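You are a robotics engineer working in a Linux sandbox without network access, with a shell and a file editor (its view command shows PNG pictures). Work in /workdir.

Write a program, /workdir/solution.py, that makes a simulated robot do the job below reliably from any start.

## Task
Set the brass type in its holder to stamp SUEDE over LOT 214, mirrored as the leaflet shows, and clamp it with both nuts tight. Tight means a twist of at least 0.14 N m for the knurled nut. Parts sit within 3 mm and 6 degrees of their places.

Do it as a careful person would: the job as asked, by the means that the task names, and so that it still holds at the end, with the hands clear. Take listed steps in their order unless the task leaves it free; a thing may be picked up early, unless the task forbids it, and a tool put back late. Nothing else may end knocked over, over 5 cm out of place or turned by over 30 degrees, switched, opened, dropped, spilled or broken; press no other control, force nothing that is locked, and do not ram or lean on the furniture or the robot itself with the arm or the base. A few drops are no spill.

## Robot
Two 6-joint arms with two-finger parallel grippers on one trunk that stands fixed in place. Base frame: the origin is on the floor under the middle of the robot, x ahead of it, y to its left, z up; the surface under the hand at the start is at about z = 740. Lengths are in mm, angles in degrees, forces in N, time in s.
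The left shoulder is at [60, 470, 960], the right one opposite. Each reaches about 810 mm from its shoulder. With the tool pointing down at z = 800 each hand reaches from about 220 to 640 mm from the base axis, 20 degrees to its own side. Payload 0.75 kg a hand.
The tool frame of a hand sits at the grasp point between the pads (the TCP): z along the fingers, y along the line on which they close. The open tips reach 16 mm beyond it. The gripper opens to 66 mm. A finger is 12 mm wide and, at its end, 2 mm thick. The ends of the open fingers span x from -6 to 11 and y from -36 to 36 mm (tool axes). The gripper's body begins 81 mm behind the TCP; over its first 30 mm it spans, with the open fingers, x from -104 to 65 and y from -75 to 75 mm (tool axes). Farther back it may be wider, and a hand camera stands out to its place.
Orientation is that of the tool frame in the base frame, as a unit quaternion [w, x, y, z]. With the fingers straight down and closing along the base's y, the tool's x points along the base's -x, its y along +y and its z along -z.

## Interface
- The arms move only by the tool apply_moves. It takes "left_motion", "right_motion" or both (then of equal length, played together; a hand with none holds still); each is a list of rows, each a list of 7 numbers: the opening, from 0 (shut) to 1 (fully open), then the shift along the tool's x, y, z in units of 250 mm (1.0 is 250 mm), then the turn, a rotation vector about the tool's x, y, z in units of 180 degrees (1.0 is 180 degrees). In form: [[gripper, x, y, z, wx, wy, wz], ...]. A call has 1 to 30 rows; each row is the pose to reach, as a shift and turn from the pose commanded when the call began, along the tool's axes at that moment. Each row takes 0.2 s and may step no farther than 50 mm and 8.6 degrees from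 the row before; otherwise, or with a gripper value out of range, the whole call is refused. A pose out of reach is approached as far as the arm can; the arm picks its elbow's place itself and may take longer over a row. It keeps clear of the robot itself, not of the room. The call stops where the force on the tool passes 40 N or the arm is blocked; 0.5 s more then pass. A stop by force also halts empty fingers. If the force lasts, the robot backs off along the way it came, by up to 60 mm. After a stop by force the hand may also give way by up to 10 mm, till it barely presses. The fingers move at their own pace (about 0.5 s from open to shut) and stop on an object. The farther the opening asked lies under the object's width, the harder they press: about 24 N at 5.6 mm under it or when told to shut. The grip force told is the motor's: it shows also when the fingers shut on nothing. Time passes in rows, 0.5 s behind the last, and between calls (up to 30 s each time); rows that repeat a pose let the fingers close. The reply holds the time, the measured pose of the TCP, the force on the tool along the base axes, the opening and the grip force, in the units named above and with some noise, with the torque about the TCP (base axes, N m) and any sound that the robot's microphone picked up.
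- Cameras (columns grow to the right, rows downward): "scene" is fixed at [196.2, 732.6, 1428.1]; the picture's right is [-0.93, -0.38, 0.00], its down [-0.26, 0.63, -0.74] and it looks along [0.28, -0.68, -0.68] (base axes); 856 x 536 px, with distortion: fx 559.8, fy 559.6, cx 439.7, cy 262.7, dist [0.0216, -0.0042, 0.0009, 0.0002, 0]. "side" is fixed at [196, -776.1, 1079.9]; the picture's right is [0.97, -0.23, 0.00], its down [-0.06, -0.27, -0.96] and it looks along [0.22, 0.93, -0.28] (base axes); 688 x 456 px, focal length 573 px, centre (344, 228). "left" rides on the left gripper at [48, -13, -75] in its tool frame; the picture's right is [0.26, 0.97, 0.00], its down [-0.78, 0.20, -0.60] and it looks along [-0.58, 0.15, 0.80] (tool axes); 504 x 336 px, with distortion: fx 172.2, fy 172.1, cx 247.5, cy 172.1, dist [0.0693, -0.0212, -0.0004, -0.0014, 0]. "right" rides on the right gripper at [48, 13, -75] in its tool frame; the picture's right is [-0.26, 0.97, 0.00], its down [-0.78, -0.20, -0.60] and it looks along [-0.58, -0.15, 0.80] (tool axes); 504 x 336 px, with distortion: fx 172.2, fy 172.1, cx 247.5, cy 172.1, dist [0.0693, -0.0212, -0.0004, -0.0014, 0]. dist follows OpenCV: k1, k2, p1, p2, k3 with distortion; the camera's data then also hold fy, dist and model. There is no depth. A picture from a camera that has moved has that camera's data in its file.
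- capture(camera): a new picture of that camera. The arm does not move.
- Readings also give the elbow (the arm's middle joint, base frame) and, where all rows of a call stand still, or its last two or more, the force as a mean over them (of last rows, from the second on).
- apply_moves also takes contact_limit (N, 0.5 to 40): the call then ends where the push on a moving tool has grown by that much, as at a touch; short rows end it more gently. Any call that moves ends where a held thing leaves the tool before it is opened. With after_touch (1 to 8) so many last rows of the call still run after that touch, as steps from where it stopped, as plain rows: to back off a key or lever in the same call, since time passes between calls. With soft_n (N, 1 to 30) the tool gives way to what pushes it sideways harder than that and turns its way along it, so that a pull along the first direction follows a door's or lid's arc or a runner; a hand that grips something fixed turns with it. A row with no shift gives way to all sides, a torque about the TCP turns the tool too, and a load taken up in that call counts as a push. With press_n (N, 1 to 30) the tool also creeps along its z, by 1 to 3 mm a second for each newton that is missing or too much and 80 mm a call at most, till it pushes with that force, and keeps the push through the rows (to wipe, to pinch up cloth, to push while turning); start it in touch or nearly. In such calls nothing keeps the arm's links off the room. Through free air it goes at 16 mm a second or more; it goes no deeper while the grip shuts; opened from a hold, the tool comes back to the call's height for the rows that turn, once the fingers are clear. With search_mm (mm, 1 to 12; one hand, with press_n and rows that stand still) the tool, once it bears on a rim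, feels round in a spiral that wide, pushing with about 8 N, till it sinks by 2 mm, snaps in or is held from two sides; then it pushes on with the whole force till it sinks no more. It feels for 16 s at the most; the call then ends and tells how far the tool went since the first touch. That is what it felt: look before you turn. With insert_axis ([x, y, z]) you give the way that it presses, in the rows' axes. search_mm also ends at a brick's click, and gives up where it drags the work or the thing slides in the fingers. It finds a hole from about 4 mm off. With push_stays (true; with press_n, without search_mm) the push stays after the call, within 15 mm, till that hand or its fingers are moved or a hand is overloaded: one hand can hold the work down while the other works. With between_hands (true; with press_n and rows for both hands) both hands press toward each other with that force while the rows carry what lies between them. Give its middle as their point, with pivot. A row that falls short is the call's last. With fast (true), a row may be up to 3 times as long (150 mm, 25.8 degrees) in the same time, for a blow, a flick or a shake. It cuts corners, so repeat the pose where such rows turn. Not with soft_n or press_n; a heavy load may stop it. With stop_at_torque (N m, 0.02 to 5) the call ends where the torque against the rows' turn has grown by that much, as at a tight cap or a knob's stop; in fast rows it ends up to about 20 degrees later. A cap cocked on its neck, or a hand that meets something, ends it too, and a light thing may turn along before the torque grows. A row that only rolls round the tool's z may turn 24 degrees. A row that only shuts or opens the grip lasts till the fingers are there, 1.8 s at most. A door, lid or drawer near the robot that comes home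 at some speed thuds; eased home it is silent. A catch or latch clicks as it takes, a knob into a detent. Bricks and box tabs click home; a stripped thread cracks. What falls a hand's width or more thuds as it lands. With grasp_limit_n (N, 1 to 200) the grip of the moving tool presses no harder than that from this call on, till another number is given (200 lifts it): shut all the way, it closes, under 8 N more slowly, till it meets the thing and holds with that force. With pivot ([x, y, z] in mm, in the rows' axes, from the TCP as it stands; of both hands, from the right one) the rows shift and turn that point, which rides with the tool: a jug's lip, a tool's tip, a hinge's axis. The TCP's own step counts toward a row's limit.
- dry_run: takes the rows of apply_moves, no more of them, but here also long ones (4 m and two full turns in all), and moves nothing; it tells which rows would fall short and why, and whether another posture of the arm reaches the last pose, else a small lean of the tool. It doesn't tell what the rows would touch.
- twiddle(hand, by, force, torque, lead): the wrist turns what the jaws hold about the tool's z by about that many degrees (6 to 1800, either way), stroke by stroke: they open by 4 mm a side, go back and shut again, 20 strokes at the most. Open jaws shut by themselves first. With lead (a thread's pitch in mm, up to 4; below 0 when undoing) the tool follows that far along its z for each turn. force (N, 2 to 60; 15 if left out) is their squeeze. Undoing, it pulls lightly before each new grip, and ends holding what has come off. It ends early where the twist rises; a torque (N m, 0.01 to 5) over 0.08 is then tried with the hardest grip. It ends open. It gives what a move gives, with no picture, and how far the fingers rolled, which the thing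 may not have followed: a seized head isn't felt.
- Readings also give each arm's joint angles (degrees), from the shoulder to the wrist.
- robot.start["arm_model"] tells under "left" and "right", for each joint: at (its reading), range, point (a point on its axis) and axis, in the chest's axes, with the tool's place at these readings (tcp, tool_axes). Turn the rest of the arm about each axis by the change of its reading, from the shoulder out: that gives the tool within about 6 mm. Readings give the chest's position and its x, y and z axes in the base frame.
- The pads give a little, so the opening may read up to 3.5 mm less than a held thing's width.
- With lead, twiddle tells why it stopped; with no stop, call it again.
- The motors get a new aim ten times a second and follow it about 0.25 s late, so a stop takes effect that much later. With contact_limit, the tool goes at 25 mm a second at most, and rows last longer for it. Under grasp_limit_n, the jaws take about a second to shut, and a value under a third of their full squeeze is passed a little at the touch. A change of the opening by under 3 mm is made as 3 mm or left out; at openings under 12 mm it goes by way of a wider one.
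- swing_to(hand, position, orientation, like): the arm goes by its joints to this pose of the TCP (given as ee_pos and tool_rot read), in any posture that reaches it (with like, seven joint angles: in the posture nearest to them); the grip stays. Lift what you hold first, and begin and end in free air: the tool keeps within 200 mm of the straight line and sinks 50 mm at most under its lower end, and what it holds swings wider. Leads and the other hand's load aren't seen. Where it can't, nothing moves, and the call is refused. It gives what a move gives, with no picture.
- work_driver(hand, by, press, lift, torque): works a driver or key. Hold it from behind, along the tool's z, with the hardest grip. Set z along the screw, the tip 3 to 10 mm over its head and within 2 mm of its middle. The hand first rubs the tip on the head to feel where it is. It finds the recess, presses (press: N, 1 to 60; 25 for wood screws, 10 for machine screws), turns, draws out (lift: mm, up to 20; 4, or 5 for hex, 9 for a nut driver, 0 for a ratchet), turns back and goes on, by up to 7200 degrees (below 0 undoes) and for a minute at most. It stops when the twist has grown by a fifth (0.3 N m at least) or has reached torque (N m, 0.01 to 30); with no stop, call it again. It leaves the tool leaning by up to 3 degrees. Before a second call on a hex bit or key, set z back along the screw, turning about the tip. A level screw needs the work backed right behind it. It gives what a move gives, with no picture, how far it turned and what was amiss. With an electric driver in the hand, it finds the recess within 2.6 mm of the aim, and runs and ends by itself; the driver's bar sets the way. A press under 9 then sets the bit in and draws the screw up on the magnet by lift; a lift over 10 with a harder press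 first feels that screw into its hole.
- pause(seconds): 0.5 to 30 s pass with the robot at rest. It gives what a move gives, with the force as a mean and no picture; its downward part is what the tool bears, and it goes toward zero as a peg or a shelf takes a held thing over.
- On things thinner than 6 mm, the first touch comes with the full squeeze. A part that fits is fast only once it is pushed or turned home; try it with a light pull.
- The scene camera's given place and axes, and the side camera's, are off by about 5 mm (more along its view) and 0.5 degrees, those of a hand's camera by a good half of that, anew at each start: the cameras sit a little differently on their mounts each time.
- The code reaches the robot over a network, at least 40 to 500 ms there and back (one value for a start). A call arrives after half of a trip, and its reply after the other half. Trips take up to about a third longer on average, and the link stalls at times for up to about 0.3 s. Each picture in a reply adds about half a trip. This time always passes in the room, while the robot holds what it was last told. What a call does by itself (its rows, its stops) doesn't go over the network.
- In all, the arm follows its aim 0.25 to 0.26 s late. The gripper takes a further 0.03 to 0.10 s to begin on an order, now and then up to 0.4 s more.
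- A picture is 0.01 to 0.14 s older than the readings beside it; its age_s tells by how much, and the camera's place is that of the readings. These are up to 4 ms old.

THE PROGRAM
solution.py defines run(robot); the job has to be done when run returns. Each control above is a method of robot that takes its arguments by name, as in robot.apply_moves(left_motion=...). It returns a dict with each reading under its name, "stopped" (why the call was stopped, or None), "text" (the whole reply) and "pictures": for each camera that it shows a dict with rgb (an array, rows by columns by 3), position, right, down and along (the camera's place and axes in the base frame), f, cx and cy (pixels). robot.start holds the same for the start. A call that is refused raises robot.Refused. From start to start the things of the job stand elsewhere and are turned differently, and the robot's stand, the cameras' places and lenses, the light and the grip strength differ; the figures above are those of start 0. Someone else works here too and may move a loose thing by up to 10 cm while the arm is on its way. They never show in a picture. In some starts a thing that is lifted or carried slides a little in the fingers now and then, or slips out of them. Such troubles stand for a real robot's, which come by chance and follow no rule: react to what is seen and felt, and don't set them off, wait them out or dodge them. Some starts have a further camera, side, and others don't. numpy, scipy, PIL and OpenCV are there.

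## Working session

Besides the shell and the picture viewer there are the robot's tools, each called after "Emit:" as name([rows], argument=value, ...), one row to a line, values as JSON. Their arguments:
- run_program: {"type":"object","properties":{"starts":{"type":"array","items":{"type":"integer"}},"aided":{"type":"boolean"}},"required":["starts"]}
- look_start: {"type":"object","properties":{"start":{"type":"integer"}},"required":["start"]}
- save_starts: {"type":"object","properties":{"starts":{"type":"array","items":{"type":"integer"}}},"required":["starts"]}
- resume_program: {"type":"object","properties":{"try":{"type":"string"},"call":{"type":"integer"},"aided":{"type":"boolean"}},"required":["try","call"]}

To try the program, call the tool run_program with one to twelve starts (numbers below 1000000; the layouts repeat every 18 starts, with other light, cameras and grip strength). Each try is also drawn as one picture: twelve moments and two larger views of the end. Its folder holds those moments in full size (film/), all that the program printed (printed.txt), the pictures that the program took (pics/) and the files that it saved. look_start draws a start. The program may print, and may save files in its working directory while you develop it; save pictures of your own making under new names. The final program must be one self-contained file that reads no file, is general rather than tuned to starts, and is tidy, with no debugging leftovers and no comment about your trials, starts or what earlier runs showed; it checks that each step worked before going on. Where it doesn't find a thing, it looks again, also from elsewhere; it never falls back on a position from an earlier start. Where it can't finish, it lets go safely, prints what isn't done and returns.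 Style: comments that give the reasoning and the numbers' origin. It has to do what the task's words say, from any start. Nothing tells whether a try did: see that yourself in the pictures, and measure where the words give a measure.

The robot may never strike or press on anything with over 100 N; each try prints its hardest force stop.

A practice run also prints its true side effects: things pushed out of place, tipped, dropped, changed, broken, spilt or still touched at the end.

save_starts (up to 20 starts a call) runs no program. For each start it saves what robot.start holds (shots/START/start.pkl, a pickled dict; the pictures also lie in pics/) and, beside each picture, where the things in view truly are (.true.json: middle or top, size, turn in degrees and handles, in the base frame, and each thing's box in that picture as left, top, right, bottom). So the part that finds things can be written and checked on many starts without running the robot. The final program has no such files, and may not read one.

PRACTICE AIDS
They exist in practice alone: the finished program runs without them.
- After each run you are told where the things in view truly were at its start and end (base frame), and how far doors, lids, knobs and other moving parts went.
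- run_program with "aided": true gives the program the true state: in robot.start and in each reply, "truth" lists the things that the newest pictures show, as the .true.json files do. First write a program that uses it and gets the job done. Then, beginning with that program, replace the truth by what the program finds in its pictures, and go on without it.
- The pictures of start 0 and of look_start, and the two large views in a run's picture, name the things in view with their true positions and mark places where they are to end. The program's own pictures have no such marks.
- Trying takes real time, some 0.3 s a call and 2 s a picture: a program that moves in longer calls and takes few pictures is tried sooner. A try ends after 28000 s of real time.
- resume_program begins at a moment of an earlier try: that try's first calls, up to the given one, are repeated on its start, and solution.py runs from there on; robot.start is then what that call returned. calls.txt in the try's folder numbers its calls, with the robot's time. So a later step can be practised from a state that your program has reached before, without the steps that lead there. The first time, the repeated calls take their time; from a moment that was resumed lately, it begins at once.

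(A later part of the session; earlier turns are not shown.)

Emit:
run_program(starts=[57,60,68,69,70,71], aided=true)

```text
start 57: the program ran to its end; ended at 2147 s after 1031 calls; force stops 0; side effects: none; picture: runs/059_start57/film.png
truly, at the start (base frame, mm): type holder middle [487.0, 6.0, 759.0], turned -83.0 degrees; brass type middle [538.0, -233.0, 763.0], turned 113.0 degrees; brass type middle [349.0, 345.0, 753.0], turned -76.0 degrees; brass type middle [335.0, -152.0, 753.0], turned 3.0 degrees; brass type middle [695.0, 227.0, 753.0], turned -82.0 degrees; brass type middle [673.0, 280.0, 753.0], turned -70.0 degrees; brass type middle [346.0, -218.0, 753.0], turned -136.0 degrees; brass type middle [362.0, 210.0, 753.0], turned -173.0 degrees; brass type middle [391.0, 51.0, 753.0], turned -100.0 degrees; spacer block middle [581.0, 303.0, 750.0], turned 161.0 degrees; brass type middle [365.0, -52.0, 753.0], turned -79.0 degrees; brass type middle [373.0, -136.0, 753.0], turned -99.0 degrees; brass type middle [404.0, 123.0, 753.0], turned -90.0 degrees; clamp bar middle [599.0, 59.0, 758.0], turned -98.0 degrees; knurled nut middle [455.0, 320.0, 754.0], turned -2.0 degrees; knurled nut middle [362.0, -269.0, 744.0], turned 53.0 degrees
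truly, at the end (base frame, mm): type holder middle [488.0, 6.0, 759.0], turned -82.0 degrees; brass type middle [516.0, -32.0, 769.0], turned -82.0 degrees; brass type middle [513.0, -11.0, 769.0], turned -82.0 degrees; brass type middle [510.0, 9.0, 769.0], turned -82.0 degrees; brass type middle [508.0, 29.0, 769.0], turned -82.0 degrees; brass type middle [505.0, 50.0, 769.0], turned -82.0 degrees; brass type middle [477.0, -39.0, 769.0], turned -82.0 degrees; brass type middle [475.0, -23.0, 769.0], turned -82.0 degrees; brass type middle [473.0, -6.0, 769.0], turned -82.0 degrees; spacer block middle [472.0, 6.0, 766.0], turned 98.0 degrees; brass type middle [469.0, 18.0, 769.0], turned -82.0 degrees; brass type middle [468.0, 32.0, 769.0], turned 98.0 degrees; brass type middle [466.0, 46.0, 769.0], turned -82.0 degrees; clamp bar middle [491.0, 8.0, 767.0], turned -83.0 degrees; knurled nut middle [502.0, -74.0, 774.0], turned -91.0 degrees; knurled nut middle [480.0, 88.0, 774.0], turned -153.0 degrees

start 60: the program ran to its end; ended at 2036 s after 968 calls; force stops 1, the hardest at 40 N; side effects: none; picture: runs/059_start60/film.png
truly, at the start (base frame, mm): type holder middle [456.0, 72.0, 759.0], turned -93.0 degrees; brass type middle [387.0, -168.0, 750.0], turned 172.0 degrees; brass type middle [576.0, 215.0, 753.0], turned -82.0 degrees; brass type middle [337.0, 18.0, 753.0], turned 2.0 degrees; brass type middle [355.0, 282.0, 753.0], turned -43.0 degrees; brass type middle [351.0, 124.0, 753.0], turned 61.0 degrees; brass type middle [538.0, 70.0, 753.0], turned -154.0 degrees; brass type middle [348.0, 221.0, 753.0], turned 113.0 degrees; brass type middle [618.0, -189.0, 753.0], turned 23.0 degrees; spacer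 block middle [629.0, 410.0, 750.0], turned -42.0 degrees; brass type middle [624.0, 268.0, 753.0], turned 122.0 degrees; brass type middle [568.0, -176.0, 753.0], turned -49.0 degrees; brass type middle [346.0, -253.0, 753.0], turned -66.0 degrees; clamp bar middle [604.0, 57.0, 758.0], turned -94.0 degrees; knurled nut middle [452.0, 211.0, 750.0], turned -166.0 degrees; knurled nut middle [598.0, -121.0, 744.0], turned 124.0 degrees
truly, at the end (base frame, mm): type holder middle [454.0, 71.0, 759.0], turned -94.0 degrees; brass type middle [474.0, 28.0, 769.0], turned -94.0 degrees; brass type middle [475.0, 48.0, 769.0], turned -94.0 degrees; brass type middle [477.0, 68.0, 769.0], turned -94.0 degrees; brass type middle [478.0, 89.0, 769.0], turned -94.0 degrees; brass type middle [480.0, 110.0, 769.0], turned -94.0 degrees; brass type middle [435.0, 28.0, 769.0], turned -94.0 degrees; brass type middle [436.0, 45.0, 769.0], turned -94.0 degrees; brass type middle [437.0, 62.0, 769.0], turned -94.0 degrees; spacer block middle [438.0, 74.0, 766.0], turned 86.0 degrees; brass type middle [439.0, 86.0, 769.0], turned -94.0 degrees; brass type middle [440.0, 100.0, 769.0], turned 86.0 degrees; brass type middle [441.0, 114.0, 769.0], turned -94.0 degrees; clamp bar middle [458.0, 71.0, 767.0], turned 86.0 degrees; knurled nut middle [463.0, 152.0, 774.0], turned 106.0 degrees; knurled nut middle [451.0, -11.0, 774.0], turned 131.0 degrees

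start 68: the program ran to its end; ended at 1736 s after 861 calls; force stops 0; side effects: none; picture: runs/059_start68/film.png
truly, at the start (base frame, mm): type holder middle [409.0, -38.0, 759.0], turned -91.0 degrees; brass type middle [292.0, -188.0, 753.0], turned -152.0 degrees; brass type middle [297.0, 238.0, 753.0], turned -111.0 degrees; brass type middle [489.0, 30.0, 753.0], turned -175.0 degrees; brass type middle [523.0, 167.0, 753.0], turned -25.0 degrees; brass type middle [489.0, 100.0, 753.0], turned 53.0 degrees; brass type middle [293.0, -254.0, 753.0], turned 36.0 degrees; brass type middle [308.0, 294.0, 753.0], turned -110.0 degrees; brass type middle [513.0, -249.0, 753.0], turned -175.0 degrees; spacer block middle [282.0, 53.0, 750.0], turned -127.0 degrees; brass type middle [429.0, 199.0, 763.0], turned 97.0 degrees; brass type middle [632.0, -244.0, 753.0], turned -154.0 degrees; brass type middle [306.0, -55.0, 753.0], turned -47.0 degrees; clamp bar middle [535.0, -30.0, 758.0], turned -90.0 degrees; knurled nut middle [510.0, 227.0, 744.0], turned 137.0 degrees; knurled nut middle [296.0, -360.0, 744.0], turned 129.0 degrees
truly, at the end (base frame, mm): type holder middle [409.0, -37.0, 759.0], turned -91.0 degrees; brass type middle [431.0, -79.0, 769.0], turned -91.0 degrees; brass type middle [431.0, -59.0, 769.0], turned -91.0 degrees; brass type middle [432.0, 4.0, 769.0], turned -91.0 degrees; brass type middle [432.0, -18.0, 769.0], turned -91.0 degrees; brass type middle [431.0, -38.0, 769.0], turned -91.0 degrees; brass type middle [392.0, -81.0, 769.0], turned -91.0 degrees; brass type middle [392.0, -65.0, 769.0], turned -91.0 degrees; brass type middle [392.0, -48.0, 769.0], turned -91.0 degrees; spacer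 block middle [393.0, -35.0, 766.0], turned -91.0 degrees; brass type middle [392.0, -23.0, 769.0], turned -91.0 degrees; brass type middle [393.0, -9.0, 769.0], turned -91.0 degrees; brass type middle [393.0, 5.0, 769.0], turned -91.0 degrees; clamp bar middle [413.0, -37.0, 767.0], turned -91.0 degrees; knurled nut middle [411.0, -119.0, 774.0], turned 28.0 degrees; knurled nut middle [413.0, 45.0, 774.0], turned 125.0 degrees

start 69: the program ran to its end; ended at 1639 s after 841 calls; force stops 0; side effects: none; picture: runs/059_start69/film.png
truly, at the start (base frame, mm): type holder middle [457.0, 170.0, 759.0], turned -90.0 degrees; brass type middle [383.0, 106.0, 753.0], turned 147.0 degrees; brass type middle [368.0, 199.0, 753.0], turned 24.0 degrees; brass type middle [526.0, 128.0, 753.0], turned 152.0 degrees; brass type middle [398.0, 530.0, 763.0], turned -79.0 degrees; brass type middle [550.0, 539.0, 753.0], turned 152.0 degrees; brass type middle [376.0, -152.0, 753.0], turned -45.0 degrees; brass type middle [360.0, 311.0, 753.0], turned -177.0 degrees; brass type middle [389.0, 10.0, 753.0], turned 92.0 degrees; spacer block middle [524.0, 67.0, 750.0], turned -162.0 degrees; brass type middle [604.0, 314.0, 753.0], turned -119.0 degrees; brass type middle [514.0, -143.0, 763.0], turned -61.0 degrees; brass type middle [567.0, -74.0, 753.0], turned 152.0 degrees; clamp bar middle [588.0, 121.0, 758.0], turned -83.0 degrees; knurled nut middle [473.0, 304.0, 744.0], turned 143.0 degrees; knurled nut middle [514.0, -81.0, 754.0], turned 15.0 degrees
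truly, at the end (base frame, mm): type holder middle [457.0, 169.0, 759.0], turned -90.0 degrees; brass type middle [480.0, 128.0, 769.0], turned -90.0 degrees; brass type middle [480.0, 148.0, 769.0], turned -90.0 degrees; brass type middle [480.0, 210.0, 769.0], turned -90.0 degrees; brass type middle [480.0, 189.0, 769.0], turned -90.0 degrees; brass type middle [480.0, 169.0, 769.0], turned -90.0 degrees; brass type middle [441.0, 125.0, 769.0], turned -90.0 degrees; brass type middle [441.0, 142.0, 769.0], turned -90.0 degrees; brass type middle [441.0, 159.0, 769.0], turned -90.0 degrees; spacer block middle [441.0, 171.0, 766.0], turned 90.0 degrees; brass type middle [440.0, 184.0, 769.0], turned -90.0 degrees; brass type middle [441.0, 197.0, 769.0], turned -90.0 degrees; brass type middle [441.0, 212.0, 769.0], turned -90.0 degrees; clamp bar middle [460.0, 169.0, 767.0], turned -90.0 degrees; knurled nut middle [460.0, 251.0, 774.0], turned -32.0 degrees; knurled nut middle [460.0, 87.0, 774.0], turned -45.0 degrees

start 70: the program ran to its end; ended at 1933 s after 887 calls; force stops 0; side effects: none; picture: runs/059_start70/film.png
truly, at the start (base frame, mm): type holder middle [445.0, -16.0, 759.0], turned -88.0 degrees; brass type middle [378.0, -261.0, 763.0], turned -97.0 degrees; brass type middle [514.0, 140.0, 753.0], turned -126.0 degrees; brass type middle [586.0, -286.0, 753.0], turned -131.0 degrees; brass type middle [443.0, 216.0, 763.0], turned -143.0 degrees; brass type middle [278.0, 81.0, 753.0], turned -165.0 degrees; brass type middle [442.0, -157.0, 763.0], turned -52.0 degrees; brass type middle [341.0, 74.0, 753.0], turned 114.0 degrees; brass type middle [539.0, -297.0, 753.0], turned -39.0 degrees; spacer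 block middle [524.0, 182.0, 750.0], turned 96.0 degrees; brass type middle [472.0, 268.0, 763.0], turned -171.0 degrees; brass type middle [365.0, -91.0, 753.0], turned 38.0 degrees; brass type middle [498.0, -253.0, 748.0], turned 73.0 degrees; clamp bar middle [536.0, -51.0, 758.0], turned -94.0 degrees; knurled nut middle [308.0, 171.0, 744.0], turned -116.0 degrees; knurled nut middle [521.0, -207.0, 744.0], turned -130.0 degrees
truly, at the end (base frame, mm): type holder middle [443.0, -18.0, 759.0], turned -89.0 degrees; brass type middle [466.0, -59.0, 769.0], turned -89.0 degrees; brass type middle [466.0, -39.0, 769.0], turned -89.0 degrees; brass type middle [466.0, -18.0, 769.0], turned -89.0 degrees; brass type middle [465.0, 3.0, 769.0], turned -89.0 degrees; brass type middle [465.0, 23.0, 769.0], turned -89.0 degrees; brass type middle [427.0, -62.0, 769.0], turned -89.0 degrees; brass type middle [427.0, -46.0, 769.0], turned -89.0 degrees; brass type middle [426.0, -29.0, 769.0], turned -89.0 degrees; spacer block middle [427.0, -16.0, 766.0], turned 91.0 degrees; brass type middle [426.0, -4.0, 769.0], turned -89.0 degrees; brass type middle [426.0, 10.0, 769.0], turned -89.0 degrees; brass type middle [426.0, 24.0, 769.0], turned -89.0 degrees; clamp bar middle [446.0, -17.0, 767.0], turned -89.0 degrees; knurled nut middle [447.0, -100.0, 774.0], turned 25.0 degrees; knurled nut middle [445.0, 64.0, 774.0], turned 83.0 degrees

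start 71: the program ran to its end; ended at 2157 s after 1229 calls; force stops 0; side effects: none; picture: runs/059_start71/film.png
truly, at the start (base frame, mm): type holder middle [501.0, 83.0, 759.0], turned 92.0 degrees; brass type middle [421.0, -212.0, 753.0], turned -98.0 degrees; brass type middle [623.0, 258.0, 756.0], turned -142.0 degrees; brass type middle [444.0, -150.0, 753.0], turned -114.0 degrees; brass type middle [422.0, 343.0, 753.0], turned 55.0 degrees; brass type middle [530.0, 373.0, 763.0], turned 89.0 degrees; brass type middle [581.0, -44.0, 753.0], turned 170.0 degrees; brass type middle [388.0, 58.0, 753.0], turned 156.0 degrees; brass type middle [416.0, -73.0, 753.0], turned -92.0 degrees; spacer block middle [567.0, 433.0, 760.0], turned -104.0 degrees; brass type middle [579.0, 94.0, 753.0], turned -14.0 degrees; brass type middle [485.0, -56.0, 753.0], turned 88.0 degrees; brass type middle [594.0, -283.0, 763.0], turned 156.0 degrees; clamp bar middle [657.0, 73.0, 758.0], turned -93.0 degrees; knurled nut middle [712.0, 344.0, 744.0], turned -157.0 degrees; knurled nut middle [402.0, -154.0, 744.0], turned 98.0 degrees
truly, at the end (base frame, mm): type holder middle [500.0, 83.0, 759.0], turned 92.0 degrees; brass type middle [476.0, 124.0, 769.0], turned 92.0 degrees; brass type middle [477.0, 104.0, 769.0], turned 92.0 degrees; brass type middle [479.0, 42.0, 769.0], turned 92.0 degrees; brass type middle [478.0, 63.0, 769.0], turned 92.0 degrees; brass type middle [478.0, 83.0, 769.0], turned 92.0 degrees; brass type middle [516.0, 128.0, 769.0], turned 91.0 degrees; brass type middle [516.0, 111.0, 769.0], turned 91.0 degrees; brass type middle [517.0, 94.0, 769.0], turned 91.0 degrees; spacer block middle [517.0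, 82.0, 766.0], turned 91.0 degrees; brass type middle [517.0, 69.0, 769.0], turned 91.0 degrees; brass type middle [517.0, 56.0, 769.0], turned 91.0 degrees; brass type middle [518.0, 40.0, 769.0], turned 92.0 degrees; clamp bar middle [497.0, 83.0, 767.0], turned -88.0 degrees; knurled nut middle [495.0, 165.0, 774.0], turned -94.0 degrees; knurled nut middle [500.0, 1.0, 774.0], turned -176.0 degrees
```

```bash
cd /workdir && python3 summ.py 059 | tail -80; grep reserve runs/059*/say.txt | head -20; python3 m83.py | grep 059
```

```text
== 059_start57 [1031 2147s] 
    T | [266 590s] TROUBLE the left arm was stopped: stopped in row 9 (left hand): the held thing left the tool; the commanded pose is now the measured one
   [305 673s] load type [0. 0. 6.07] [0.02 0.07 0. ] 0.66 gap 15.3 true[-0.56 -0.54 -4.05] yaw -1 tilt 23/23
    T | [319 707s] TROUBLE the left arm was stopped: stopped in row 24 (left hand): the held thing left the tool; the commanded pose is now the measured one
    T | [343 761s] TROUBLE the right arm was stopped: stopped in row 5 (right hand): the held thing left the tool; the commanded pose is now the measured one
   laying on the bar | [535 1175s] TROUBLE the bar is not where it was expected
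   [552 1207s]   bar [-300.49  104.16  -19.9  -138.31   79.81  -21.29] 0.45 true[ 0.46 -0.47  0.25] yaw -0 tilt 1
   [585 1302s]   bar [ 81.93  -0.43   2.47 -82.06  -0.2    4.19] 0.49 true[ 0.11  0.45 -0.13] yaw 0 tilt 1/0
   tightening the fi | [609 1350s] TROUBLE the nut is not where it was expected
   tightening the fi | [685 1538s] TROUBLE the right arm was stopped: stopped in row 1 (right hand): the held thing left the tool; the commanded pose is now the measured one
   wists [0.11 0.1 0.11 0.1 0.12 0.04 0.04 0.11 0.17 0.23 0.25 0.29] 19.7
   [1023 2130s] twists [0. 0. 0. 0.23 0.28 0.29] 20.1
   min scores: load 0.31 holder 0.55 nut 0.11 | spots 57 grasps 29 overs 25 strokes 14
== 059_start60 [968 2036s] 
    S | [96 254s] TROUBLE the type is not where it was expected
    E | [219 515s]   force stop stopped in row 7 (left hand): the force on the tool passed its limit at 40 N (the readings are from after the stop); the commanded pose is now the measured one
    E | [225 530s] TROUBLE the E does not go into its pocket
    L | [296 680s] TROUBLE the L is not where it was expected
   [546 1283s]   bar [ 82.23  -0.34   2.48 -81.77   0.11   2.66] 0.52 true[ 0.48 -0.03 -0.92] yaw -0 tilt 1/0
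   ] twists [ 0. 0. 0. 0. -0.02 -0.13 0.11 0.09 0.25 0.26 0.31 0.34] 19.5
   1 2024s] twists [ 0. 0. 0. 0.07 0.1 -0. 0.13 0.09 0.26 0.24 0.25] 19.5
   min scores: load 0.39 holder 0.57 nut 0.45 | spots 41 grasps 22 overs 40 strokes 32
== 059_start68 [861 1736s] 
   [173 411s] load E [0. 0.01 2.69] [ 0.03 -0.15 0.02] 0.66 gap 15.2 true[ 0.17 -0.32 0.72] yaw -0 tilt 1/2
    L | [323 720s] TROUBLE the right arm was stopped: stopped in row 9 (right hand): the held thing left the tool; the commanded pose is now the measured one
   [528 1160s]   bar [ 81.73   0.39   2.77 -82.27   0.48   2.99] 0.53 true[ 0.64  0.16 -0.6 ] yaw 0 tilt 1/0
   s [-0.01 -0.01 0.03 -0.01 0.06 0.12 0.09 0.1 0.21 0.25 0.18 0.33] 19.4
   wists [0.07 0. 0.05 0.05 0.11 0.12 0.13 0.08 0.18 0.26 0.24 0.3 ] 19.4
   min scores: load 0.32 holder 0.55 nut 0.39 | spots 42 grasps 19 overs 27 strokes 13
== 059_start69 [841 1639s] 
   [487 1051s]   bar [ 82.28  -0.58   3.14 -81.72  -0.44   2.98] 0.61 true[-0.31 -0.27 -0.63] yaw -0 tilt 2/0
   [498 1079s] load nut [ 0. -0.03 2.22] [-0.02 0. -0. ] 0.42 gap 20.7 true[ 0.07 -0.08 -2.08] yaw 6 tilt 0/1
   wists [0.03 0.08 0.13 0.06 0.06 0.04 0.09 0.1 0.1 0.19 0.26 0.25] 19.4
    [ 0.01 0.01 -0.01 -0.02 0.11 0.03 0.01 0.18 0.08 0.17 0.28 0.3 ] 19.4
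   min scores: load 0.28 holder 0.59 nut 0.52 | spots 41 grasps 19 overs 28 strokes 13
== 059_start70 [887 1933s] 
    D | [153 382s] TROUBLE the D is not where it was expected
   [357 840s] load type [-0. 0. 2.23] [-0.03 0.05 0.03] 0.61 gap 15.0 true[ 0.38 -1.19 -2.53] yaw 1 tilt 22/21
    4 | [421 987s] TROUBLE the 4 does not go into its pocket
   [505 1192s]   bar [ 81.26   0.13   2.22 -82.74  -0.67   2.84] 0.47 true[-0.74 -0.82 -0.98] yaw 0 tilt 1/0
   sts [0.08 0.11 0.06 0.13 0.04 0.14 0.16 0.18 0.18 0.21 0.26 0.24] 19.3
   wists [0. 0.09 0.03 0.08 0.02 0.06 0.03 0.07 0.11 0.26 0.29 0.31] 19.3
   min scores: load 0.40 holder 0.51 nut 0.37 | spots 37 grasps 20 overs 38 strokes 13
== 059_start71 [1229 2157s] 
   [295 646s] load L [ 0. -0.03 2.4 ] [ 0.09 0.04 -0.01] 0.64 gap 13.8 true[ 0.95 0.06 -0.35] yaw 0 tilt 8/8
   [561 1210s]   bar [ 82.23   0.36   2.79 -81.77   0.33   2.62] 0.51 true[ 1.    0.08 -0.67] yaw -0 tilt 1/0
   ists [0.04 0.05 0.05 0.05 0.07 0.07 0.05 0.11 0.1 0.19 0.28 0.25] 19.2
   2147s] twists [0. 0. 0. 0. 0. 0.34 0.33 0.38 0.46 0.44 0.32 0.36] 20.2
   min scores: load 0.36 holder 0.54 nut 0.49 | spots 32 grasps 24 overs 18 strokes 56
runs/059_start57/say.txt:[905 1880s]   reserve 0.27 19.7 None
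runs/059_start57/say.txt:[1024 2131s]   reserve 0.32 20.1 None
runs/059_start60/say.txt:[822 1757s]   reserve 0.43 19.5 None
runs/059_start60/say.txt:[962 2025s]   reserve 0.37 19.5 None
runs/059_start68/say.txt:[722 1474s]   reserve 0.34 19.6 None
runs/059_start68/say.txt:[854 1720s]   reserve 0.3 19.6 None
runs/059_start69/say.txt:[655 1327s]   reserve 0.29 19.4 None
runs/059_start69/say.txt:[835 1631s]   reserve 0.42 19.4 None
runs/059_start70/say.txt:[732 1594s]   reserve 0.41 19.4 None
runs/059_start70/say.txt:[880 1916s]   reserve 0.34 19.4 None
runs/059_start71/say.txt:[727 1448s]   reserve 0.42 19.4 None
runs/059_start71/say.txt:[1223 2148s]   reserve 0.14 19.4 None
059_start68 -19 0.25 lean 0 [0.09, 0.1, 0.21, 0.25, 0.18, 0.33] 2 28.1
059_start57 -4 0.26 lean 3 [0.04, 0.11, 0.17, 0.23, 0.25, 0.29] 0 21.8
059_start71 -4 0.37 lean 19 [0.33, 0.38, 0.46, 0.44, 0.32, 0.36] 0 32.7
059_start69 -3 0.23 lean 0 [0.09, 0.1, 0.1, 0.19, 0.26, 0.25] 1 32.9
059_start60 5 0.25 lean 0 [-0.0, 0.13, 0.09, 0.26, 0.24, 0.25] 179 32.9
059_start68 5 0.27 lean 0 [0.13, 0.08, 0.18, 0.26, 0.24, 0.3] 0 28.1
059_start69 5 0.25 lean 0 [0.01, 0.18, 0.08, 0.17, 0.28, 0.3] 2 32.9
059_start71 5 0.24 lean 0 [0.05, 0.11, 0.1, 0.19, 0.28, 0.25] 0 32.7
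059_start70 6 0.24 lean 0 [0.16, 0.18, 0.18, 0.21, 0.26, 0.24] 1 32.8
059_start70 6 0.29 lean 0 [0.03, 0.07, 0.11, 0.26, 0.29, 0.31] 2 32.9
059_start57 16 0.27 lean 0 [0.0, 0.0, 0.0, 0.23, 0.28, 0.29] 1 22.2
```

```bash
cd /workdir && cat build.sh && wc -l src/*.py
```

```text
#!/bin/bash
# build.sh [exp.py ...]: development build; build.sh final: the plain program
cd /workdir
if [ "$1" = final ]; then cat src/[0-9]*.py | grep -v '# DEV$' > solution.py; else cat src/[0-9]*.py src/dev.py "$@" > solution.py; fi
python3 -m py_compile solution.py
    94 src/10_util.py
   201 src/20_camera.py
    43 src/25_hand.py
   338 src/30_arm.py
   180 src/40_shapes.py
    56 src/45_fit.py
   230 src/50_find.py
    91 src/55_layout.py
   399 src/60_bench.py
   195 src/65_plan.py
   229 src/70_handle.py
   427 src/80_job.py
    79 src/dev.py
  2562 total
```

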